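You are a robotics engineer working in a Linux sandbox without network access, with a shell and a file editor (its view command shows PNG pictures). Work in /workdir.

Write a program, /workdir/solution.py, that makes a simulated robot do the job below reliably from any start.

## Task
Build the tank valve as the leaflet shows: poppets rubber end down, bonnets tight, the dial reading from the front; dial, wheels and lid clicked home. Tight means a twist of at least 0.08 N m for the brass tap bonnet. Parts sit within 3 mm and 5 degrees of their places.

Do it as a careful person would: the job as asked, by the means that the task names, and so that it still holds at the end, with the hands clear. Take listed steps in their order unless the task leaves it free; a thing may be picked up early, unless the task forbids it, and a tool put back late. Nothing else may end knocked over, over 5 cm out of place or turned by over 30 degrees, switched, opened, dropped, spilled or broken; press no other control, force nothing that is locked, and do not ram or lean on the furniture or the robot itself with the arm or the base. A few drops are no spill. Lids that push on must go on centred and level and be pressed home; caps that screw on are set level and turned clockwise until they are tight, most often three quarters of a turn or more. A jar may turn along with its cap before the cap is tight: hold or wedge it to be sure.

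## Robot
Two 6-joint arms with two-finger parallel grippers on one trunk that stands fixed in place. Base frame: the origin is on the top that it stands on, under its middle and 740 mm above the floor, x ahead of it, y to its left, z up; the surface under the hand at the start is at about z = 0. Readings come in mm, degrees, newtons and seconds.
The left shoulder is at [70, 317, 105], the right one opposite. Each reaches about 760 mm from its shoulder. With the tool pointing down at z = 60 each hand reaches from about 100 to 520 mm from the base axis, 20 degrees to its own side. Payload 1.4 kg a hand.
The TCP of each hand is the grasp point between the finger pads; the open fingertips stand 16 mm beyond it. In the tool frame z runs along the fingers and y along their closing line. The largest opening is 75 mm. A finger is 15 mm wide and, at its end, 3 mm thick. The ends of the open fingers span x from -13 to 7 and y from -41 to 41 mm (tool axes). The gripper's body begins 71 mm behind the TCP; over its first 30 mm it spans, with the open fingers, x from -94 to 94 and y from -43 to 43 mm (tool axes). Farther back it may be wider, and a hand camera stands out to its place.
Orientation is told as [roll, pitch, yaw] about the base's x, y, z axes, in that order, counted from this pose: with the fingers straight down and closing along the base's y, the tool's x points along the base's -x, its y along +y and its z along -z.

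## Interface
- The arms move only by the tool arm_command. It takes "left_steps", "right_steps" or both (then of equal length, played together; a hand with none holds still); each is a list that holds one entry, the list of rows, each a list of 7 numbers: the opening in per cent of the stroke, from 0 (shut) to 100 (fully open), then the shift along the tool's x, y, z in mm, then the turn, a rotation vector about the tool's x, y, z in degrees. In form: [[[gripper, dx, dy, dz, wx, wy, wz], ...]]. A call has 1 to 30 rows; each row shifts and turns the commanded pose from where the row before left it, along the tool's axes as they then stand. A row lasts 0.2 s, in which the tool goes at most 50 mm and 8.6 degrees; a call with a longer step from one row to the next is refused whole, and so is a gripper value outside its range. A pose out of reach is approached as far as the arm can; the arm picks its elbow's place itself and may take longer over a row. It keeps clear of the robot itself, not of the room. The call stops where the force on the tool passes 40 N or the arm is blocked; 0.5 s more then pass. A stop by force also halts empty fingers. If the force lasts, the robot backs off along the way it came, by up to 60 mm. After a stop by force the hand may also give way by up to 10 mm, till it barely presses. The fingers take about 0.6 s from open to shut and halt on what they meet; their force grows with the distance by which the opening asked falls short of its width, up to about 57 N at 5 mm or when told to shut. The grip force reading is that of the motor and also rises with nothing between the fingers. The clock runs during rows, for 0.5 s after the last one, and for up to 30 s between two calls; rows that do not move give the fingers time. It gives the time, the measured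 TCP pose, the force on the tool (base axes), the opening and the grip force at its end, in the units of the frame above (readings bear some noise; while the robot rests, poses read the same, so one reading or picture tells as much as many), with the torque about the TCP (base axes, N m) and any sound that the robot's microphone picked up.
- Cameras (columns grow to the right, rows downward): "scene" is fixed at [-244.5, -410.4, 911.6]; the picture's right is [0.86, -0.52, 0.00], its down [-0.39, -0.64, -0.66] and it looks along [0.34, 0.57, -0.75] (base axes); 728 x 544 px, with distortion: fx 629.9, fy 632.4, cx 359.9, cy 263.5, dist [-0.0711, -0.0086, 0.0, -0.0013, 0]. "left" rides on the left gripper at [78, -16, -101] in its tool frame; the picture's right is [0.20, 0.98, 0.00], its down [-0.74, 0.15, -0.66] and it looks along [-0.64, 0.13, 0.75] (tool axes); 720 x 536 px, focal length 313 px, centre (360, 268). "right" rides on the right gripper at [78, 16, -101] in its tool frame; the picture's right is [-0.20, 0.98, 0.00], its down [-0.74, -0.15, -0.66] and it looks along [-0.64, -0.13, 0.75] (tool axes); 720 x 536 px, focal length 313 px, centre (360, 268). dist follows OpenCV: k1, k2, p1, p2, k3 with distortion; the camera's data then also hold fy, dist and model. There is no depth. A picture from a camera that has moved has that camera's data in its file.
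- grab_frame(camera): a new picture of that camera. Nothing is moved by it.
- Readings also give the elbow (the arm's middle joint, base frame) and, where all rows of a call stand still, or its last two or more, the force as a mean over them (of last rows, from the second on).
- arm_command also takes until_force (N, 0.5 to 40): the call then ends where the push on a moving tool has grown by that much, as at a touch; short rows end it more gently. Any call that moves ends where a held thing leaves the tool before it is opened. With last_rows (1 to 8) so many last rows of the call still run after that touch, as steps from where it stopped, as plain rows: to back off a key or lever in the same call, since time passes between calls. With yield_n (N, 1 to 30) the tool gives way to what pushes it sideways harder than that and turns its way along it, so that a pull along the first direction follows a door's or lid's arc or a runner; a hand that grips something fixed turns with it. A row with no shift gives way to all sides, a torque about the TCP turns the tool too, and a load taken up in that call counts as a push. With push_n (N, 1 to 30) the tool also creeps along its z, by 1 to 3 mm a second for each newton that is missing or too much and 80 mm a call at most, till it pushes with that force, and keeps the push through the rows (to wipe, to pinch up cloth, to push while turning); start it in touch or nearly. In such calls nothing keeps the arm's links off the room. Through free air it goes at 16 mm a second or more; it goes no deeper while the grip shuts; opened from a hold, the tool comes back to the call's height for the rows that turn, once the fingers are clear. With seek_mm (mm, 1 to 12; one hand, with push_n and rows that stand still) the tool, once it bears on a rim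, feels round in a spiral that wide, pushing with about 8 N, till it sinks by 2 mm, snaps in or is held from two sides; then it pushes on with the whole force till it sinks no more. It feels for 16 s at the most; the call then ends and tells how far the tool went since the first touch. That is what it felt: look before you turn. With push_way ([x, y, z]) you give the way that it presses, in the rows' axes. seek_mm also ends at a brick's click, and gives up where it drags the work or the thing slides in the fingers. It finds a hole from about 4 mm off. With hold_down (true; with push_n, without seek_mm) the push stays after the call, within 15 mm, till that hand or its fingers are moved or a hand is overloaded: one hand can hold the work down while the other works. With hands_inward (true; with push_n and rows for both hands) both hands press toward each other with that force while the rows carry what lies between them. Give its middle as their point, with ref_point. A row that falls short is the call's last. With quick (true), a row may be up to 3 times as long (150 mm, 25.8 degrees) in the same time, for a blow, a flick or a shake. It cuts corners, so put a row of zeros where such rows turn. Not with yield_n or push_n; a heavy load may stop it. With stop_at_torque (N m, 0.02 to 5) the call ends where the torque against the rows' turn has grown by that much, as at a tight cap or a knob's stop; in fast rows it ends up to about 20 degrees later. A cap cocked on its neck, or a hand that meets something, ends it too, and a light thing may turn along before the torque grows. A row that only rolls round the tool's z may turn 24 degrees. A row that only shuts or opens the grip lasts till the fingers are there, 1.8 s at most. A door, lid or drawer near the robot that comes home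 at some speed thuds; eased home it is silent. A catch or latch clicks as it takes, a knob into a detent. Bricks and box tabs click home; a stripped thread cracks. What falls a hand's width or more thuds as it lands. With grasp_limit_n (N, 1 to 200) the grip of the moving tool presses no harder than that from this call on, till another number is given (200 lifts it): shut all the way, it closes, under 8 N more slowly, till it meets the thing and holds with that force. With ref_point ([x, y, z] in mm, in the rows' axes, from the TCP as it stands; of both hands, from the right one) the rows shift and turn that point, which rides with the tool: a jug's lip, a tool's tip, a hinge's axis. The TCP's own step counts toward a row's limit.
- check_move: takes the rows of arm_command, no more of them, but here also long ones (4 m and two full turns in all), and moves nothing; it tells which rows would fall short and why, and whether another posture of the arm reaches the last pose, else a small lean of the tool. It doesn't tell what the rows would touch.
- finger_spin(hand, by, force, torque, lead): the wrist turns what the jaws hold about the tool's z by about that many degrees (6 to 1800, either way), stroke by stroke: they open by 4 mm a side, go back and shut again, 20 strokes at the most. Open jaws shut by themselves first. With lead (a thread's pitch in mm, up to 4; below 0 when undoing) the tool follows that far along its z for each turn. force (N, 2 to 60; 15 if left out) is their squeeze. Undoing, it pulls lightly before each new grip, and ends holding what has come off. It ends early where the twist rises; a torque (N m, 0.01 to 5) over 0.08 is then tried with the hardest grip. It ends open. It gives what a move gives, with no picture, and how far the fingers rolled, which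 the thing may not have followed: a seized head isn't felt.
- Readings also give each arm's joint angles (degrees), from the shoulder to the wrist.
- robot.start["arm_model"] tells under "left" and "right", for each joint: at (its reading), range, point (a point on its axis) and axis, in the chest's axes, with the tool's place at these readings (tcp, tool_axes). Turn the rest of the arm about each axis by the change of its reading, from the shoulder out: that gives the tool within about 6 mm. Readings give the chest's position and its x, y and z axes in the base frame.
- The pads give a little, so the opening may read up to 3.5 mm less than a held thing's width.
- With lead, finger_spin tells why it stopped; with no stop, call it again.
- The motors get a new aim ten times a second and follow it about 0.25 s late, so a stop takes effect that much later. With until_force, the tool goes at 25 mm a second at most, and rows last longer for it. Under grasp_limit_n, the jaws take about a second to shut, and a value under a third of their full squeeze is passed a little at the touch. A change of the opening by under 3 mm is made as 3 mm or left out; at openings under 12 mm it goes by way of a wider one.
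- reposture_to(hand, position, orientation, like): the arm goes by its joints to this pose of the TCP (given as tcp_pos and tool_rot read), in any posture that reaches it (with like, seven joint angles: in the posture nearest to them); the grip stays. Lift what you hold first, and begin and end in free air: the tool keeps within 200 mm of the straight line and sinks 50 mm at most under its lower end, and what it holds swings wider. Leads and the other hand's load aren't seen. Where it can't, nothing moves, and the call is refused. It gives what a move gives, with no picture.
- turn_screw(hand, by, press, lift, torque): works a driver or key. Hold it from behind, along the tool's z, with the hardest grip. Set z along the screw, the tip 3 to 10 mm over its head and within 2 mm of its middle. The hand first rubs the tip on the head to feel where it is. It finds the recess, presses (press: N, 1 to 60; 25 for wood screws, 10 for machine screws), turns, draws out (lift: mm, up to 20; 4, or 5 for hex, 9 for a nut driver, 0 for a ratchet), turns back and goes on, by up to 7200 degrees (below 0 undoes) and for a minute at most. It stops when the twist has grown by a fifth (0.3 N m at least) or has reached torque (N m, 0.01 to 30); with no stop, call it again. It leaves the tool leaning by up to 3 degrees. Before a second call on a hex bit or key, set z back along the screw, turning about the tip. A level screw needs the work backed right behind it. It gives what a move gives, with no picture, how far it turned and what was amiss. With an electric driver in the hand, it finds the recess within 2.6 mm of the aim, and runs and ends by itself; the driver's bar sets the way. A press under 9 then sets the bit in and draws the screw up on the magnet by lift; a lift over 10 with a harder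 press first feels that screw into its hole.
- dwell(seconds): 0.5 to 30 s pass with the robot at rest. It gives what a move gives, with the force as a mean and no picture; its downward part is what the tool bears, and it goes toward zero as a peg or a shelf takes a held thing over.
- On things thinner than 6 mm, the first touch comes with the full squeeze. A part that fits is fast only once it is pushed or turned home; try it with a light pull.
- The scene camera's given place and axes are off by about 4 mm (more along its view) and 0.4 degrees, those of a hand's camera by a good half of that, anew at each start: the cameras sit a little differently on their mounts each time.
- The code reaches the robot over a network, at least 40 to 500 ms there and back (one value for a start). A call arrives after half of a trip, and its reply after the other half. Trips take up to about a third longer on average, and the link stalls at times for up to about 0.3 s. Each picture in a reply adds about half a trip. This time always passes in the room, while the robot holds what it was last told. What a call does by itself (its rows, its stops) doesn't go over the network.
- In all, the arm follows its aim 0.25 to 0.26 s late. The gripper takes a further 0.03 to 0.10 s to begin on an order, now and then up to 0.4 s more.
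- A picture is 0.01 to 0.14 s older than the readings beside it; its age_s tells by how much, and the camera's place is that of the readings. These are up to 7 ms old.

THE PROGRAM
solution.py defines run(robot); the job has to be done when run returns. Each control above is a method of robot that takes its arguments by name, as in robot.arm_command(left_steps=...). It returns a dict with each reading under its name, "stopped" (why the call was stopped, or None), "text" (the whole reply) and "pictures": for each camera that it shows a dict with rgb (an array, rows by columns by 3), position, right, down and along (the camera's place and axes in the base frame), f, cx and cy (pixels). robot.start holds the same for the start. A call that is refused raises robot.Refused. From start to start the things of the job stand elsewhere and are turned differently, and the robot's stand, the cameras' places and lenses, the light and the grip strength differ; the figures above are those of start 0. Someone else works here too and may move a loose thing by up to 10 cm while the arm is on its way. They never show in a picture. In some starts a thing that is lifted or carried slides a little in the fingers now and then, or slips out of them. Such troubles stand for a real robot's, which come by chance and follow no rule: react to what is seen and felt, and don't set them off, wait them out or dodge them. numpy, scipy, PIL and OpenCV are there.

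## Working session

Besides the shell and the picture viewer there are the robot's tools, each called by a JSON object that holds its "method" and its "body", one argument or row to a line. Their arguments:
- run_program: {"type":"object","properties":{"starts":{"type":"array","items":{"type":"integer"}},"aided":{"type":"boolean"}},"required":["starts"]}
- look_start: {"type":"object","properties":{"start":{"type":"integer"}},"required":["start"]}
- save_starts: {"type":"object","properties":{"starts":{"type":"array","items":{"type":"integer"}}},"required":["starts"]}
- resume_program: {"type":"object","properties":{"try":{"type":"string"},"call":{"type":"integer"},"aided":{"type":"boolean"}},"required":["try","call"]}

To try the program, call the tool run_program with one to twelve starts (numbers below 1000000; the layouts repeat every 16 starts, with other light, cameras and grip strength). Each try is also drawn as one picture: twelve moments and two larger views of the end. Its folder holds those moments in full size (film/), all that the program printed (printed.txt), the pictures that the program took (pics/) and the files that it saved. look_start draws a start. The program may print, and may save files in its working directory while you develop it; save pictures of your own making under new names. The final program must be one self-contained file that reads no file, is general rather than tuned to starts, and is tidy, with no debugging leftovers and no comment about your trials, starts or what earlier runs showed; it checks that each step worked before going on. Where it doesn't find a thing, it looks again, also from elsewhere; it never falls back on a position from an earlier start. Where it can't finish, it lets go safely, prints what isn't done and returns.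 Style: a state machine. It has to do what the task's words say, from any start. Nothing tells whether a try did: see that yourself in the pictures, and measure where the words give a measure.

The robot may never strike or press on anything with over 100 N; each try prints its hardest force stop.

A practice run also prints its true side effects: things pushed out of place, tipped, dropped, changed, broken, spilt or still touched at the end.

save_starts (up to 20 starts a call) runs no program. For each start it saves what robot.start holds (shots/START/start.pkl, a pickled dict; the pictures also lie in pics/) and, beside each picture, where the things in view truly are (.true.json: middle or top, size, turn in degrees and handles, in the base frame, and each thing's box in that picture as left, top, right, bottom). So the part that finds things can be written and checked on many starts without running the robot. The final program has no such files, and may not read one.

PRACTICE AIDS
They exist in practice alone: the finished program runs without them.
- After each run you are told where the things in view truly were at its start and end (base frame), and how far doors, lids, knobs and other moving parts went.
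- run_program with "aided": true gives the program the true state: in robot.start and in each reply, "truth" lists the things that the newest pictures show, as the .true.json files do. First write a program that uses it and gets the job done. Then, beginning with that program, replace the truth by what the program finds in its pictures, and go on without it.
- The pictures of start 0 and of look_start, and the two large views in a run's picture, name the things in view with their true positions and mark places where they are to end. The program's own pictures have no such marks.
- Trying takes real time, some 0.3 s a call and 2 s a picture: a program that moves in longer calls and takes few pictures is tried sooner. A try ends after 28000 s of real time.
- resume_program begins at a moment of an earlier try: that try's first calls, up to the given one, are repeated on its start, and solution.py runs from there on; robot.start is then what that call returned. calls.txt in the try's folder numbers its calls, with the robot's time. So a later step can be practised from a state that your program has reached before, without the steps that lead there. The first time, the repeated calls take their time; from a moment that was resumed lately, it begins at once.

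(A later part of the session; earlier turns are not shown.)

```bash
cd /workdir && cat src/i_plan.py src/j_search.py; cat dev/trace.py; cat dev/build.sh dev/brief.sh
```

```text
# --------------------------------------------------------------------------------------
# Choosing the arm and the grip for a part, and a stop on the bench where one grip won't do.
# --------------------------------------------------------------------------------------

LIFT = 45.0         # a part is taken from this far above, and lifted as far
PLAY = 22.0         # by so much the fingers stand wider than a part before they take it
LET_GO = 9.0        # and by so much when they let go of it
STOP_COST = 15.0


@dataclass
class Move:
    arm: Arm
    thing: Thing
    grip: Grip
    start: np.ndarray   # the thing's pose when it is taken, turned so as to suit the grip
    goal: np.ndarray    # and when it is let go
    final: bool         # whether that is its place on the valve
    cost: float


def cheapest(moves):
    return min((move for move in moves if move and move.cost < np.inf), key=lambda move: move.cost, default=None)


def upright_enough(tools):
    return (tools[:, 2, 2] < -0.4) & (np.abs(tools[:, 2, 1]) < 0.6)


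def squeeze_cost(gaps):
    return np.where(gaps > 0.8, 12 / np.maximum(gaps, 0.8) ** 1.5, np.inf)


def strain(arm, tools, lift):
    """The cost of holding the tool at each pose and lifting it from there; inf if out of reach."""
    costs = np.full(len(tools), np.inf)
    sound = np.flatnonzero(upright_enough(tools))
    if len(sound):
        tools = tools[sound]
        sight = -tools[:, 2, :3] @ unit((-78, 0, 125))
        out = np.linalg.norm(tools[:, :2, 3] - foot(arm.side)[:2, 3], axis=1)
        costs[sound] = 40 * np.maximum(0.65 - sight, 0) ** 2 + 50 * tools[:, 2, 1] ** 2 + (np.maximum(175 - out, 0) / 15) ** 2
        for height in (0, lift):
            room = joint_room(arm.joints_for(raised(tools, height)))
            costs[sound] += np.where(room > 3, (np.maximum(14 - room, 0) / 9) ** 2, np.inf)
    return costs


class Planner:
    def __init__(self, bench):
        self.bench = bench
        self.failed = []    # arms and poses of their tools that came to nothing

    def access(self, arm, poses, grips, play, lift, skip=()):
        """The cost of having a hand at a thing, by the thing's pose and the grip."""
        tools = (poses[:, None] @ np.array([grip.tool for grip in grips])).reshape(-1, 4, 4)
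        widths = np.tile(np.minimum([grip.width + play for grip in grips], STROKE), len(poses))
        costs = strain(arm, tools, lift)
        for width in np.unique(widths[np.isfinite(costs)]):
            chosen = np.flatnonzero(np.isfinite(costs) & (widths == width))
            _, first, same = np.unique(tools[chosen].round(2).reshape(-1, 16) + 0.0, axis=0,
                                       return_index=True, return_inverse=True)
            gaps = np.full(len(first), FAR)
            for height in (0, 0.3 * lift, lift):
                clear = np.flatnonzero(gaps > 0)
                for some in np.array_split(clear, len(clear) // 400 + 1) if len(clear) else ():
                    joints = arm.joints_for(raised(tools[chosen[first[some]]], height))
                    gaps[some] = np.minimum(gaps[some], np.minimum(*self.bench.room(arm, joints, width, skip, alone=True)))
            costs[chosen] += squeeze_cost(gaps[same.ravel()])
        for other, tool in self.failed:
            if other is arm:
                costs += 6 * np.exp(-np.sum(((tools - tool)[:, :3] / (0.6, 0.6, 0.6, 40)) ** 2, axis=(1, 2)))
        return costs.reshape(len(poses), -1)

    def picks(self, arm, thing):
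        """The costs of taking a thing, by its turn and the grip."""
        grips = thing.kind.grips
        return self.access(arm, thing.pose @ thing.turns, grips, PLAY, LIFT) + [grip.cost for grip in grips]

    def move_to(self, thing, picks, goals, lift, final):
        """The best move of a thing to one of the goals, if there is any."""
        moves = []
        for arm, costs in zip(self.bench.arms, picks):
            usable = np.flatnonzero(costs.min(axis=0) < np.inf)
            if len(usable):
                grips, costs = [thing.kind.grips[index] for index in usable], costs[:, usable]
                totals = self.access(arm, goals, grips, LET_GO, lift, [thing]) + costs.min(axis=0)
                goal, grip = np.unravel_index(totals.argmin(), totals.shape)
                moves.append(Move(arm, thing, grips[grip], thing.pose @ thing.turns[costs[:, grip].argmin()], goals[goal],
                                  final, totals.min() + apart(thing.pose, goals[goal]) / 200))
        return cheapest(moves)

    def stops(self, thing, rests):
        """Poses in which a thing could be put down, and the rest that each of them has."""
        found = [(flat(*spot, 0, yaw) @ rest, index) for spot in self.bench.free_spots(thing)
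                 for index, rest in enumerate(rests) for yaw in range(0, 360, 30)]
        return np.array([stop for stop, _ in found]).reshape(-1, 4, 4), np.array([index for _, index in found], int)

    def holds(self, kind, stops, ways):
        """The rough costs of having a hand at a thing on the open bench, by arm, stop and grip."""
        own = np.array([grip.tool for grip in kind.grips])
        costs = np.full((len(self.bench.arms), len(stops), len(own)), np.inf)
        for way in np.unique(ways):
            placed = place_balls(kind.rests[way] @ own, gripper_balls(1, 30))
            low = squeeze_cost((placed[..., 2] - placed[..., 3]).min(axis=1))
            usable = np.flatnonzero(np.isfinite(low) & upright_enough(kind.rests[way] @ own))
            tools = stops[ways == way, None] @ own[usable]
            for each, arm in zip(costs, self.bench.arms):
                each[np.ix_(ways == way, usable)] = low[usable] + strain(arm, tools.reshape(-1, 4, 4), LIFT).reshape(tools.shape[:2])
        return costs

    def stopover(self, thing, picks, goals, lift):
        """The best move to a free spot on the bench from which the thing gets to a goal, in some more moves."""
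        kind, arms = thing.kind, self.bench.arms
        stops, ways = self.stops(thing, kind.rests[:1] if thing.upright else kind.rests)
        if not len(stops):
            return None
        holds = self.holds(kind, stops, ways)
        takes = holds + [grip.cost for grip in kind.grips]
        last = np.array([self.access(arm, goals, kind.grips, LET_GO, lift, [thing]).min(axis=0) for arm in arms])
        barred = np.where((ways > 0) & (kind is DIAL), np.inf, 0)
        values = STOP_COST + barred + (takes + last[:, None]).min(axis=(0, 2))
        for _ in range(3):
            onward = (holds + values[:, None]).min(axis=1)
            values = np.minimum(values, STOP_COST + (takes + onward[:, None]).min(axis=(0, 2)))
        totals = (holds + np.min(picks, axis=1)[:, None]).min(axis=(0, 2)) + values
        moves = []
        for index in np.argsort(totals)[:min(30, np.isfinite(totals).sum())]:
            if any(move.cost < totals[index] + 6 for move in moves):
                break
            move = self.move_to(thing, picks, stops[index:index + 1], LIFT, False)
            if move:
                now, thing.pose = thing.pose, stops[index]
                again = np.min([self.picks(arm, thing) for arm in arms], axis=1)
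                move.cost += STOP_COST + np.min(again + np.minimum(onward, last + barred[index]))
                thing.pose = now
                moves.append(move)
        return cheapest(moves)

    def put_down(self, move):
        """The best move that frees a hand of what it holds: to a free spot, or back to where it was."""
        arm, thing = move.arm, move.thing
        stops, ways = self.stops(thing, thing.kind.rests)
        stops, ways = np.vstack([stops, move.start[None]]), np.r_[ways, 1]
        costs = (self.access(arm, stops, [move.grip], LET_GO, LIFT, [thing])[:, 0] + STOP_COST * (ways > 0)
                 + np.linalg.norm(stops[:, :2, 3] - arm.tool[:2, 3], axis=1) / 100)
        return Move(arm, thing, move.grip, move.start, stops[costs.argmin() if costs.min() < np.inf else -1], False, 0.0)

    def plan(self, step, things):
        """The best next move for a step, with one of the things that would do for it."""
        seat, lift = step.seat(self.bench.base(step).pose, step.release), step.clear - step.release
        goals = seat[None] if step.kind is DIAL else np.array([seat @ turn for turn in step.kind.turns if turn[2, 2] > 0])
        picks = {thing: [self.picks(arm, thing) for arm in self.bench.arms] for thing in things}
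        direct = cheapest(self.move_to(thing, picks[thing], goals, lift, True)
                          for thing in things if thing.upright or thing.kind is not DIAL)
        if direct and direct.cost < 40:
            return direct
        return cheapest([direct] + [self.stopover(thing, picks[thing], goals, lift) for thing in things])


# --------------------------------------------------------------------------------------
# Where to look next for things that are missing.
# --------------------------------------------------------------------------------------

class Search:
    """The hope that a missing thing is at each of some places: cells of the bench, and leads."""

    def __init__(self, bench, centre, spreads, fallen=False):
        """spreads: pairs of a distance from the centre and the hope for a cell within it."""
        self.bench = bench
        cells = CELLS[::6, ::6].reshape(-1, 3)
        reach = np.min([np.linalg.norm(cells - foot(arm.side)[:3, 3], axis=1) for arm in bench.arms], axis=0)
        cells = cells[(reach < 780) & bench.within(cells)]
        self.places = cells + np.outer(12 + fallen * bench.floor(cells), UP)
        away = np.linalg.norm(cells[:, :2] - centre[:2], axis=1)
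        self.hope = sum(share / (1 + (away / radius) ** 8) for radius, share in spreads)
        self.limits = np.full(len(cells), 5.0 if fallen else 8.0)   # the doubt at which a look tells nothing
        self.sides = np.zeros_like(cells)                           # from where a lead was last seen
        self.kinds = [None] * len(cells)

    def chances(self, camera):
        """How likely a hand's camera at a pose is to show well enough what is at each place."""
        local, eye = carry(inverse(camera), self.places), camera[:3, 3]
        x, y = (local[:, :2] / np.maximum(local[:, 2:], 1)).T
        open_sight = (np.abs(x) < 1.05) & (-0.78 < y) & (y < 0.5) & ((y < -0.2) | (np.abs(x) > 0.45 + 0.6 * y))
        fresh = np.where(np.sum(unit(eye - self.places) * self.sides, axis=1) < 0.9, 1.0, 0.4)
        return open_sight * fresh * np.clip(2 - 2 * doubt_from(eye, self.places) / self.limits, 0, 1)

    def looked(self, view, leads):
        if view.joints is not None:
            shown = view.shows(carry(inverse(view.camera), self.places))
            self.hope *= 1 - self.chances(view.camera) * np.where(shown, 0.85, 0.4)
        for lead in leads:
            kind, place = lead.thing.kind, lead.thing.middle
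            near = np.flatnonzero(np.linalg.norm(self.places - place, axis=1) < 35)
            index = next((index for index in near if self.kinds[index] is kind), len(self.kinds))
            if index == len(self.kinds):
                self.places, self.sides = np.vstack([self.places, place]), np.vstack([self.sides, UP])
                self.hope, self.limits = np.r_[self.hope, 700 * (lead.score - LIKELY) + 10], np.r_[self.limits, 3.5]
                self.kinds.append(kind)
            elif lead.thing.doubt < 2.5:
                self.places[index], self.hope[index] = place, 3 * self.hope[index]
            self.sides[index] = unit(view.camera[:3, 3] - place)

    def next_look(self):
        """The arm and the joint angles that promise the most for the way."""
        missing = [None] + self.bench.missing()
        taken = self.bench.gaps(np.c_[self.places, np.zeros(len(self.places))][:, None]) < 1
        hope = self.hope * [kind in missing for kind in self.kinds] * ~taken + 1e-12
        options = []
        for index in self.bench.dice.choice(len(hope), 8, p=hope ** 1.5 / np.sum(hope ** 1.5)):
            for arm in self.bench.arms:
                rows = self.bench.vantages(arm, self.places[index], (170, 400), 400, alone=True)[:25]
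                for joints, tool in zip(rows, arm.frames(rows)[-1] if len(rows) else ()):
                    gain = hope @ self.chances(tool @ arm.mount)
                    options.append((gain / (400 + route_length(arm.joints, [joints])), arm, joints))
        if not options:
            self.hope **= 0.5
            raise Setback("no arm can look where things may be")
        return max(options, key=lambda option: option[0])[1:]



# ---- dev only: tracing ----
import pickle,time,traceback
np.set_printoptions(precision=1, suppress=True, linewidth=250)
LOGF=open('log.txt','w'); T0=time.time(); CALL=[0]; FITS=[]; TRUTH={}; LAST_TRUTH=[]
_print=print
def log(*a): _print('%4.0f c%-3d'%(time.time()-T0,CALL[0]),*a,file=LOGF,flush=True)
KINDS={'tap poppet':POPPET,'brass tap bonnet':BONNET,'gauge magnet rotor':ROTOR,'level dial':DIAL,'red hand wheel':RED_WHEEL,'green hand wheel':GREEN_WHEEL,'yellow valve housing':HOUSING,'vent hose stub':STUB,'clear housing lid':LID,'small drilled block':BLOCK,'tank valve leaflet':LEAFLET}
def thing_of(t):
    k=KINDS[t['name']]; base=flat(*t['centre'][:2],t['foot_top_z'][0],t['yaw']+{DIAL:90,HOUSING:90,LEAFLET:90}.get(k,0))
    if t['tilt']>45: base=base@k.rests[1]
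    return Thing(k,base,k is LEAFLET)
def take_truth(r):
    if r.get('truth') is not None:
        LAST_TRUTH[:]=r['truth']
        for t in r['truth']:
            same=[k for k in TRUTH if k[0]==t['name']]
            near=[k for k in same if norm(np.array(k[1])-t['centre'])<15]
            if not near and len(same)>=(2 if KINDS.get(t['name']) in(POPPET,BONNET,STUB) else 1): near=[min(same,key=lambda k:norm(np.array(k[1])-t['centre']))]
            for k in near: del TRUTH[k]
            TRUTH[t['name'],tuple(t['centre'])]=t
def spy(robot):
    take_truth(robot.start)
    for name in ('arm_command','grab_frame','finger_spin','dwell'):
        def wrapped(f=getattr(robot,name),name=name,**kw):
            CALL[0]+=1
            try: r=f(**kw)
            except Exception as e: log('   REFUSED',name,e); raise
            take_truth(r)
            extra=[l for l in r.get('text','').split('\n') if not l.startswith(('left_','right_','clock','chest','left joints','right joints'))]
            if name!='grab_frame':
                h='left' if 'left_steps' in kw or kw.get('hand')=='left' else 'right'
                o={k:v for k,v in kw.items() if 'steps' not in k and k!='push_way'}
                log('     ',name[:3],h[0],len(kw.get(h+'_steps',[[]])[0]),o or '','t%.0f'%r['clock'],'tcp',r[h+'_tcp_pos'],'F',r[h+'_contact_force'],'w',r[h+'_grip_width'],*[e[:330].replace('; the commanded pose now lies on the row\'s line, as far along as the tool got','') for e in extra])
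            return r
        setattr(robot,name,wrapped)
def wrap_method(cls,name,after):
    f=getattr(cls,name)
    def g(self,*a,**k):
        r=f(self,*a,**k); after(self,r,*a,**k); return r
    setattr(cls,name,g)
LAGS=[]
_send=Arm.send
def send(self,readings,**o):
    r=_send(self,readings,**o)
    if not r: log('           lag mm',(self.reading-readings[-1])[:3,3])
    return r
Arm.send=send
def _look(self,v): v.call=CALL[0]; v.h=self.name; v.width=self.width; v.mount=self.mount; v.truth=list(LAST_TRUTH)
wrap_method(Arm,'look',_look)
def tr(thing,view):
    T=[t for t in view.truth if KINDS.get(t['name']) is thing.kind]; t=min(T,key=lambda t:norm(thing.middle-t['centre']),default=None)
    return ['TRUE',t['centre'],t['tilt'],t['yaw']] if t else []
def report(tag,thing,view,fit,start=None):
    c=carry(fit.pose,thing.kind.shape.middle)
    T=[t for t in view.truth if KINDS.get(t['name']) is thing.kind]; t=min(T,key=lambda t:norm(c-t['centre']),default=None)
    log('  ',tag,thing.kind.name,'q%.2f'%fit.quality,fit.points,'at',c,'tilt %.1f yaw %.1f'%(angle_between(fit.pose[:3,2],UP),yaw_of(fit.pose)),*(['TRUE',t['centre'],t['tilt'],t['yaw']] if t else []))
    FITS.append(dict(call=view.call,h=view.h,tag=tag,kind=thing.kind.name,pose=fit.pose,camera=view.camera,q=fit.quality,width=view.width,mount=view.mount,screens=None))
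def _conf(s,r,thing,view):
    log('   confirm',thing.kind.name,r,'at',thing.middle,'tilt %.0f yaw %.0f'%(angle_between(thing.pose[:3,2],UP),yaw_of(thing.pose)),'doubt %.1f'%thing.doubt,'scores',np.array(sorted(SC)[::-1][:4]).round(2).tolist(),*tr(thing,view)); SC.clear()
    FITS.append(dict(call=view.call,h=view.h,tag='confirm' if r else 'GONE',kind=thing.kind.name,pose=thing.pose,camera=view.camera,q=0,width=view.width,mount=view.mount,things=[(t.kind.name,t.pose,t.seated) for t in s.bench.things if t is not thing]))
SC=[]
wrap_method(Spotter,'score',lambda s,r,*a: SC.append(r))
_cf=Spotter.confirm
Spotter.confirm=lambda s,t,v:(SC.clear(),_cf(s,t,v))[1]
wrap_method(Spotter,'confirm',_conf)
_disc=Spotter.discover
def disc(s,view):
    old=list(s.bench.things); known=[(t.kind.name,t.pose,t.seated) for t in old]; L=_disc(s,view)
    FITS.append(dict(call=view.call,h=view.h,tag='survey',kind=None,pose=None,camera=view.camera,q=0,width=view.width,mount=view.mount,truth=view.truth,things=known,upset=[k.name for k in s.upset],fallen=[k.name for k in s.fallen]))
    for t in s.bench.things:
        if t not in old:
            log('   FOUND in',view.call,t.kind.name,t.middle,'tilt %.0f yaw %.0f'%(angle_between(t.pose[:3,2],UP),yaw_of(t.pose)),'doubt %.1f'%t.doubt,*tr(t,view))
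            FITS.append(dict(call=view.call,h=view.h,tag='found',kind=t.kind.name,pose=t.pose,camera=view.camera,q=0,width=view.width,mount=view.mount))
    log('   view',view.call,'leads',[(l.thing.kind.name,round(float(l.score),2),l.thing.middle.round().tolist()) for l in L],'missing',[k.name for k in s.bench.missing()])
    return L
Spotter.discover=disc
def _ov(s,v): v.call=CALL[0]; v.h='scene'; v.width=0; v.mount=np.eye(4); v.truth=[]
wrap_method(Job,'overview',_ov)
def _seat(s,r,view):
    report('check',s.placed,view,r[0]); log('      off',r[1],'likeness',np.round(s.spotter.likeness(Thing(s.placed.kind,r[0].pose),view),2).tolist() if 0 else '','fast',s.fast)
    FITS[-1]['things']=[(t.kind.name,t.pose,t.seated) for t in s.bench.things if t is not s.placed]
wrap_method(Job,'judge',_seat)
_fv=find_valve
def find_valve(*a):
    f=_fv(*a); log('   valve q %.2f'%f.quality,to_step(f.pose)); return f
def _load(s,r,arm,view,aside): report('load',arm.load.thing,view,r); log('      in hand',to_step(inverse(arm.tool)@r.pose@arm.load.grip.tool),'slide',to_step(inverse(arm.load.pinch)@inverse(arm.tool)@r.pose@inverse(arm.load.taken)@arm.load.pinch))
wrap_method(Eyes,'fit_load',_load)
LASTFIT=[None]
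wrap_method(Eyes,'fit',lambda s,r,*a:LASTFIT.__setitem__(0,r))
def _base(s,r,view): b=s.bench.base(s.steps[0]); report('base',b,view,LASTFIT[0]); log('      base off',to_step(flat(0,0,-75)@inverse(b.pose)@r@flat(0,0,75)))
wrap_method(Job,'see_base',_base)
def _fr(s,r,thing,views,*a):
    pass
wrap_method(Eyes,'fit_resting',_fr)
def _plan(s,m,step,things):
    if m: log('MOVE',step.title,m.arm.name,'cost %.1f'%m.cost,'from',m.thing.middle,'tilt %.0f/%.0f'%tuple(angle_between((p@m.grip.tool)[:3,2],-UP) for p in(m.start,m.goal)),'w',m.grip.width,'bite',m.grip.bite,'final' if m.final else 'RELAY %s tilt %.0f>%.0f'%(m.goal[:3,3],angle_between(m.start[:3,2],UP),angle_between(m.goal[:3,2],UP)))
wrap_method(Planner,'plan',_plan)
def _ss(s,seat): log('      over seat',to_step(inverse(seat)@s.arm.tool@s.arm.load.pose))
wrap_method(Job,'sight_seat',_ss)
for _n in State.__members__:
    if hasattr(Job,_n.lower()):
        def _w(self,*a,f=getattr(Job,_n.lower()),n=_n):
            log(n); return f(self,*a)
        setattr(Job,_n.lower(),_w)
def print(*a,**k):
    _print(*a,**k)
    if 'file' not in k: log('PRINT',*a)
def run(robot):
    spy(robot); job=Job(robot)
    try: job.run()
    except Exception: log(traceback.format_exc()); print('CRASH',traceback.format_exc()[-600:])
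    finally: pickle.dump(dict(fits=FITS,lags=LAGS,things=[(t.kind.name,t.pose,t.seated) for t in job.bench.things]),open('fits.pkl','wb'))
#!/bin/bash
# build.sh [extra dev files]  -> solution.py
cd /workdir; cat src/*.py "$@" > solution.py; python3 -m py_compile solution.py && wc -l solution.py
#!/bin/bash
# brief.sh run_dir [from_call] [to_call]
awk -v a=${2:-0} -v b=${3:-9999} '{c=substr($2,2)+0; if (c>=a && c<=b) print}' $1/log.txt | grep -v "lag mm\|base off\|in hand\|FOUND\| base valve\| base housing" | sed 's/stopped in row \([0-9]*\) ([a-z]* hand): the force on the tool changed by as much as was asked/STOP\1/; s/{.until_force.: \([0-9.]*\)}/u\1/; s/  */ /g' | cut -c1-${W:-170}
```

```bash
cd /workdir && rm -rf bak/src_018 && cp -r src bak/src_018 && dev/build.sh dev/trace.py && python3 -m pyflakes solution.py 2>&1 | head -20
```

```text
2444 solution.py
python3.13: No module named pyflakes
```

{"method": "run_program", "body": {
  "starts": [128,129]
}}

```text
start 128: the program ran to its end; ended at 908 s after 330 calls; force stops 0; side effects: none; picture: runs/018_start128/film.png
truly, at the start (base frame, mm): tap poppet middle [156.0, 453.0, 24.0], turned -73.0 degrees; tap poppet middle [168.0, 415.0, 24.0], turned -73.0 degrees; gauge magnet rotor middle [340.0, 667.0, 10.0], turned -47.0 degrees; yellow valve housing middle [380.0, 0.0, 38.0], turned -169.0 degrees; vent hose stub middle [126.0, -158.0, 19.0], turned -62.0 degrees; brass tap bonnet middle [268.0, 510.0, 11.0], turned 38.0 degrees; red hand wheel middle [478.0, 231.0, 8.0], turned -73.0 degrees; brass tap bonnet middle [217.0, 573.0, 11.0], turned -135.0 degrees; green hand wheel middle [89.0, 641.0, 8.0], turned -93.0 degrees; level dial middle [302.0, 571.0, 8.0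], turned -82.0 degrees; clear housing lid middle [426.0, 495.0, 14.0], turned -82.0 degrees; small drilled block middle [162.0, 434.0, 11.0], turned -73.0 degrees
truly, at the end (base frame, mm): yellow valve housing middle [315.0, 250.0, 78.0], turned -90.0 degrees; vent hose stub middle [316.0, 172.0, 97.0], turned -90.0 degrees; vent hose stub middle [315.0, 327.0, 97.0], turned 90.0 degrees; brass tap bonnet middle [329.0, 223.0, 88.0], turned -120.0 degrees; red hand wheel middle [329.0, 277.0, 101.0], turned -180.0 degrees; brass tap bonnet middle [329.0, 277.0, 88.0], turned 120.0 degrees; green hand wheel middle [329.0, 223.0, 101.0], turned 180.0 degrees; level dial middle [293.0, 250.0, 82.0], turned -90.0 degrees; clear housing lid middle [315.0, 250.0, 123.0], turned -90.0 degrees
The valve is built.

start 129: the program ran to its end; ended at 891 s after 355 calls; force stops 0; side effects: none; picture: runs/018_start129/film.png
truly, at the start (base frame, mm): tap poppet middle [187.0, -86.0, 24.0], turned -94.0 degrees; tap poppet middle [333.0, -135.0, 14.0], turned -8.0 degrees; gauge magnet rotor middle [323.0, -50.0, 10.0], turned 23.0 degrees; yellow valve housing middle [135.0, -530.0, 38.0], turned 45.0 degrees; vent hose stub middle [374.0, -459.0, 19.0], turned 172.0 degrees; vent hose stub middle [199.0, -747.0, 19.0], turned 72.0 degrees; brass tap bonnet middle [275.0, -43.0, 16.0], turned -129.0 degrees; red hand wheel middle [406.0, -183.0, 8.0], turned 66.0 degrees; brass tap bonnet middle [188.0, 34.0, 11.0], turned 152.0 degrees; green hand wheel middle [382.0, 188.0, 8.0], turned -90.0 degrees; level dial middle [358.0, 63.0, 8.0], turned -79.0 degrees; clear housing lid middle [520.0, 37.0, 14.0], turned -76.0 degrees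; tank valve leaflet middle [596.0, -353.0, 133.0], turned -91.0 degrees; small drilled block middle [186.0, -106.0, 11.0], turned -94.0 degrees
truly, at the end (base frame, mm): tap poppet middle [329.0, -327.0, 76.0], turned -77.0 degrees; gauge magnet rotor middle [293.0, -300.0, 72.0], turned -111.0 degrees; yellow valve housing middle [315.0, -300.0, 78.0], turned 90.0 degrees; vent hose stub middle [315.0, -222.0, 97.0], turned 90.0 degrees; vent hose stub middle [314.0, -377.0, 97.0], turned -90.0 degrees; brass tap bonnet middle [329.0, -273.0, 88.0], turned -61.0 degrees; red hand wheel middle [329.0, -273.0, 101.0], turned 121.0 degrees; brass tap bonnet middle [329.0, -327.0, 88.0], turned -120.0 degrees; green hand wheel middle [329.0, -327.0, 101.0], turned -30.0 degrees; level dial middle [293.0, -300.0, 82.0], turned -86.0 degrees; clear housing lid middle [315.0, -300.0, 123.0], turned -90.0 degrees
The valve is built.
```

```bash
cd /workdir && for k in 128 129; do grep -c . runs/018_start$k/log.txt; grep "MOVE\|PRINT\|off \[" runs/018_start$k/log.txt | grep -v "base off" | cut -c1-170; done
```

```text
837
  94 c41  MOVE left poppet left cost 4.6 from [156.  452.8  24. ] tilt 0/0 w 12 bite 4 final
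 114 c60        off [-0.2  0.2  0.7  0.2 -0.2  0. ] likeness  fast False
 115 c60  MOVE right poppet left cost 6.1 from [167.9 414.2  23.9] tilt 0/0 w 12 bite 4 final
 132 c77        off [-0.1 -0.1  1.1  0.5 -0.7  0. ] likeness  fast False
 132 c77  MOVE left bonnet left cost 24.3 from [215.2 574.1  10.9] tilt 30/60 w 25 bite 4 final
 149 c96        off [ 0.6  0.2  3.6 -0.6 -1.8 -0. ] likeness  fast False
 222 c114       off [-0.2  0.5  0.6 -0.   0.3  0. ] likeness  fast True
 222 c114 MOVE right bonnet left cost 59.3 from [268.3 512.5  10.9] tilt 0/0 w 25 bite 4 RELAY [106.  518.1  10.9] tilt 90>90
 238 c127 MOVE right bonnet left cost 25.0 from [119.9 509.6  10.9] tilt 38/52 w 25 bite 4 final
 263 c147       off [-0.  -0.1  3.5 -0.3 -0.1 -0. ] likeness  fast False
 351 c165       off [-0.1 -0.3 -0.4 -0.7 -0.5 -0. ] likeness  fast True
 352 c165 MOVE rotor left cost 5.8 from [338.4 669.5  10. ] tilt 0/0 w 20 bite 4 final
 371 c183       off [ 0.1  0.1 -0.  -0.1 -0.1 -0. ] likeness  fast False
 372 c183 MOVE dial left cost 3.8 from [301.2 572.3   7.5] tilt 8/8 w 36 bite 4 final
 391 c204       off [-0.5 -0.   0.1  0.   1.  -0.5] likeness  fast True
 391 c204 MOVE red wheel left cost 2.6 from [481.8 230.    8. ] tilt 8/8 w 33 bite 4 final
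 408 c224       off [-0.3  0.1  0.4 -0.1  0.6  0. ] likeness  fast True
 409 c224 MOVE green wheel left cost 4.2 from [ 86.9 641.8   8. ] tilt 8/8 w 33 bite 4 final
 429 c246       off [-0.  -0.  -0.1  0.2 -0.   0. ] likeness  fast True
 429 c246 MOVE housing left cost 6.5 from [383.2  -2.1  37.6] tilt 15/15 w 3 bite 8 final
 450 c270       off [-0.9 -0.3 -0.4  0.2  0.1  0.3] likeness  fast False
 450 c270 MOVE left hose stub left cost 5.1 from [246.6  58.5  18.9] tilt 8/8 w 31.5 bite 5 final
 470 c289       off [ 0.9 -1.2  1.9 -0.2  0.1 -0.4] likeness  fast False
 470 c289 MOVE right hose stub left cost 7.4 from [ 126.2 -159.1   18.9] tilt 15/15 w 31.5 bite 5 final
 494 c309       off [-0.3  1.4  0.6 -0.   0.9 -0.2] likeness  fast False
 494 c309 MOVE lid left cost 3.4 from [428.8 495.4  13.4] tilt 8/8 w 37 bite 5 final
 508 c329       off [ 0.3  0.  -0.7 -0.1  0.   0.1] likeness  fast True
 509 c330 PRINT The valve is built.
894
  96 c46  MOVE left poppet right cost 4.2 from [ 331.6 -135.1   14.1] tilt 0/0 w 12 bite 4 final
 118 c65        off [-0.2 -0.1 -0.1  0.5  0.3 -0. ] likeness  fast False
 120 c65  MOVE right poppet right cost 4.8 from [186.  -86.8  24.1] tilt 0/0 w 12 bite 4 final
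 139 c90        off [-0.1  0.3  1.1 -0.  -1.2 -0. ] likeness  fast False
 139 c90  MOVE left bonnet right cost 2.2 from [273.2 -44.   16.2] tilt 0/0 w 22 bite 4.0 final
 155 c110       off [-0.  -0.3  4.8 -0.6  0.2  0. ] likeness  fast False
 227 c128       off [-0.5 -0.1 -0.3 -0.3  1.3  0. ] likeness  fast True
 227 c128 MOVE right bonnet right cost 38.7 from [186.6  35.2  10.9] tilt 30/60 w 25 bite 4 final
 250 c148       off [-0.3  0.1  5.6 -0.2  0.1  0. ] likeness  fast False
 325 c166       off [ 0.3  0.4 -0.3  1.3 -0.4  0. ] likeness  fast True
 326 c166 MOVE rotor right cost 4.9 from [323.4 -48.3  10. ] tilt 0/0 w 20 bite 4 final
 346 c186       off [ 0.  -0.   0.5 -0.4  0.1  0. ] likeness  fast False
 347 c186 MOVE dial right cost 4.4 from [358.1  62.8   7.5] tilt 8/8 w 36 bite 4 final
 368 c207       off [-0.3  0.1 -0.1  0.3  1.1 -0.7] likeness  fast True
 368 c207 MOVE red wheel right cost 2.4 from [ 407.5 -182.3    8. ] tilt 8/8 w 33 bite 4 final
 386 c226       off [ 0.2  0.  -0.3  0.6  0.3 -0. ] likeness  fast True
 386 c226 MOVE green wheel right cost 9.1 from [382.  190.3   8. ] tilt 30/30 w 33 bite 4 final
 411 c252       off [ 0.1  0.  -0.7  0.4  0.4 -0. ] likeness  fast True
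 411 c252 MOVE housing right cost 6.7 from [ 134.2 -531.    37.6] tilt 15/15 w 3 bite 8 final
 426 c271       off [-0.2  0.5 -0.2 -0.1  0.2  0.2] likeness  fast False
 427 c271 MOVE left hose stub right cost 6.2 from [ 372.8 -458.    18.9] tilt 15/15 w 31.5 bite 5 final
 444 c290       off [ 0.8  2.1  1.8  0.4 -0.   0.7] likeness  fast False
 445 c290 MOVE right hose stub right cost 24.6 from [ 198.4 -748.1   18.9] tilt 15/15 w 40 bite 4.0 RELAY [270.  90.   0.] tilt 0>0
 464 c305 MOVE right hose stub right cost 6.8 from [268.9  90.5  18.9] tilt 15/15 w 31.5 bite 5 final
 485 c323       off [ 0.1 -0.8  0.1  0.3  0.4 -0.3] likeness  fast False
 485 c323 MOVE lid right cost 10.0 from [521.1  36.6  13.4] tilt 30/30 w 37 bite 5 final
 512 c354       off [-0.3 -0.2 -0.2  0.2  0.3  0.3] likeness  fast True
 513 c355 PRINT The valve is built.
```

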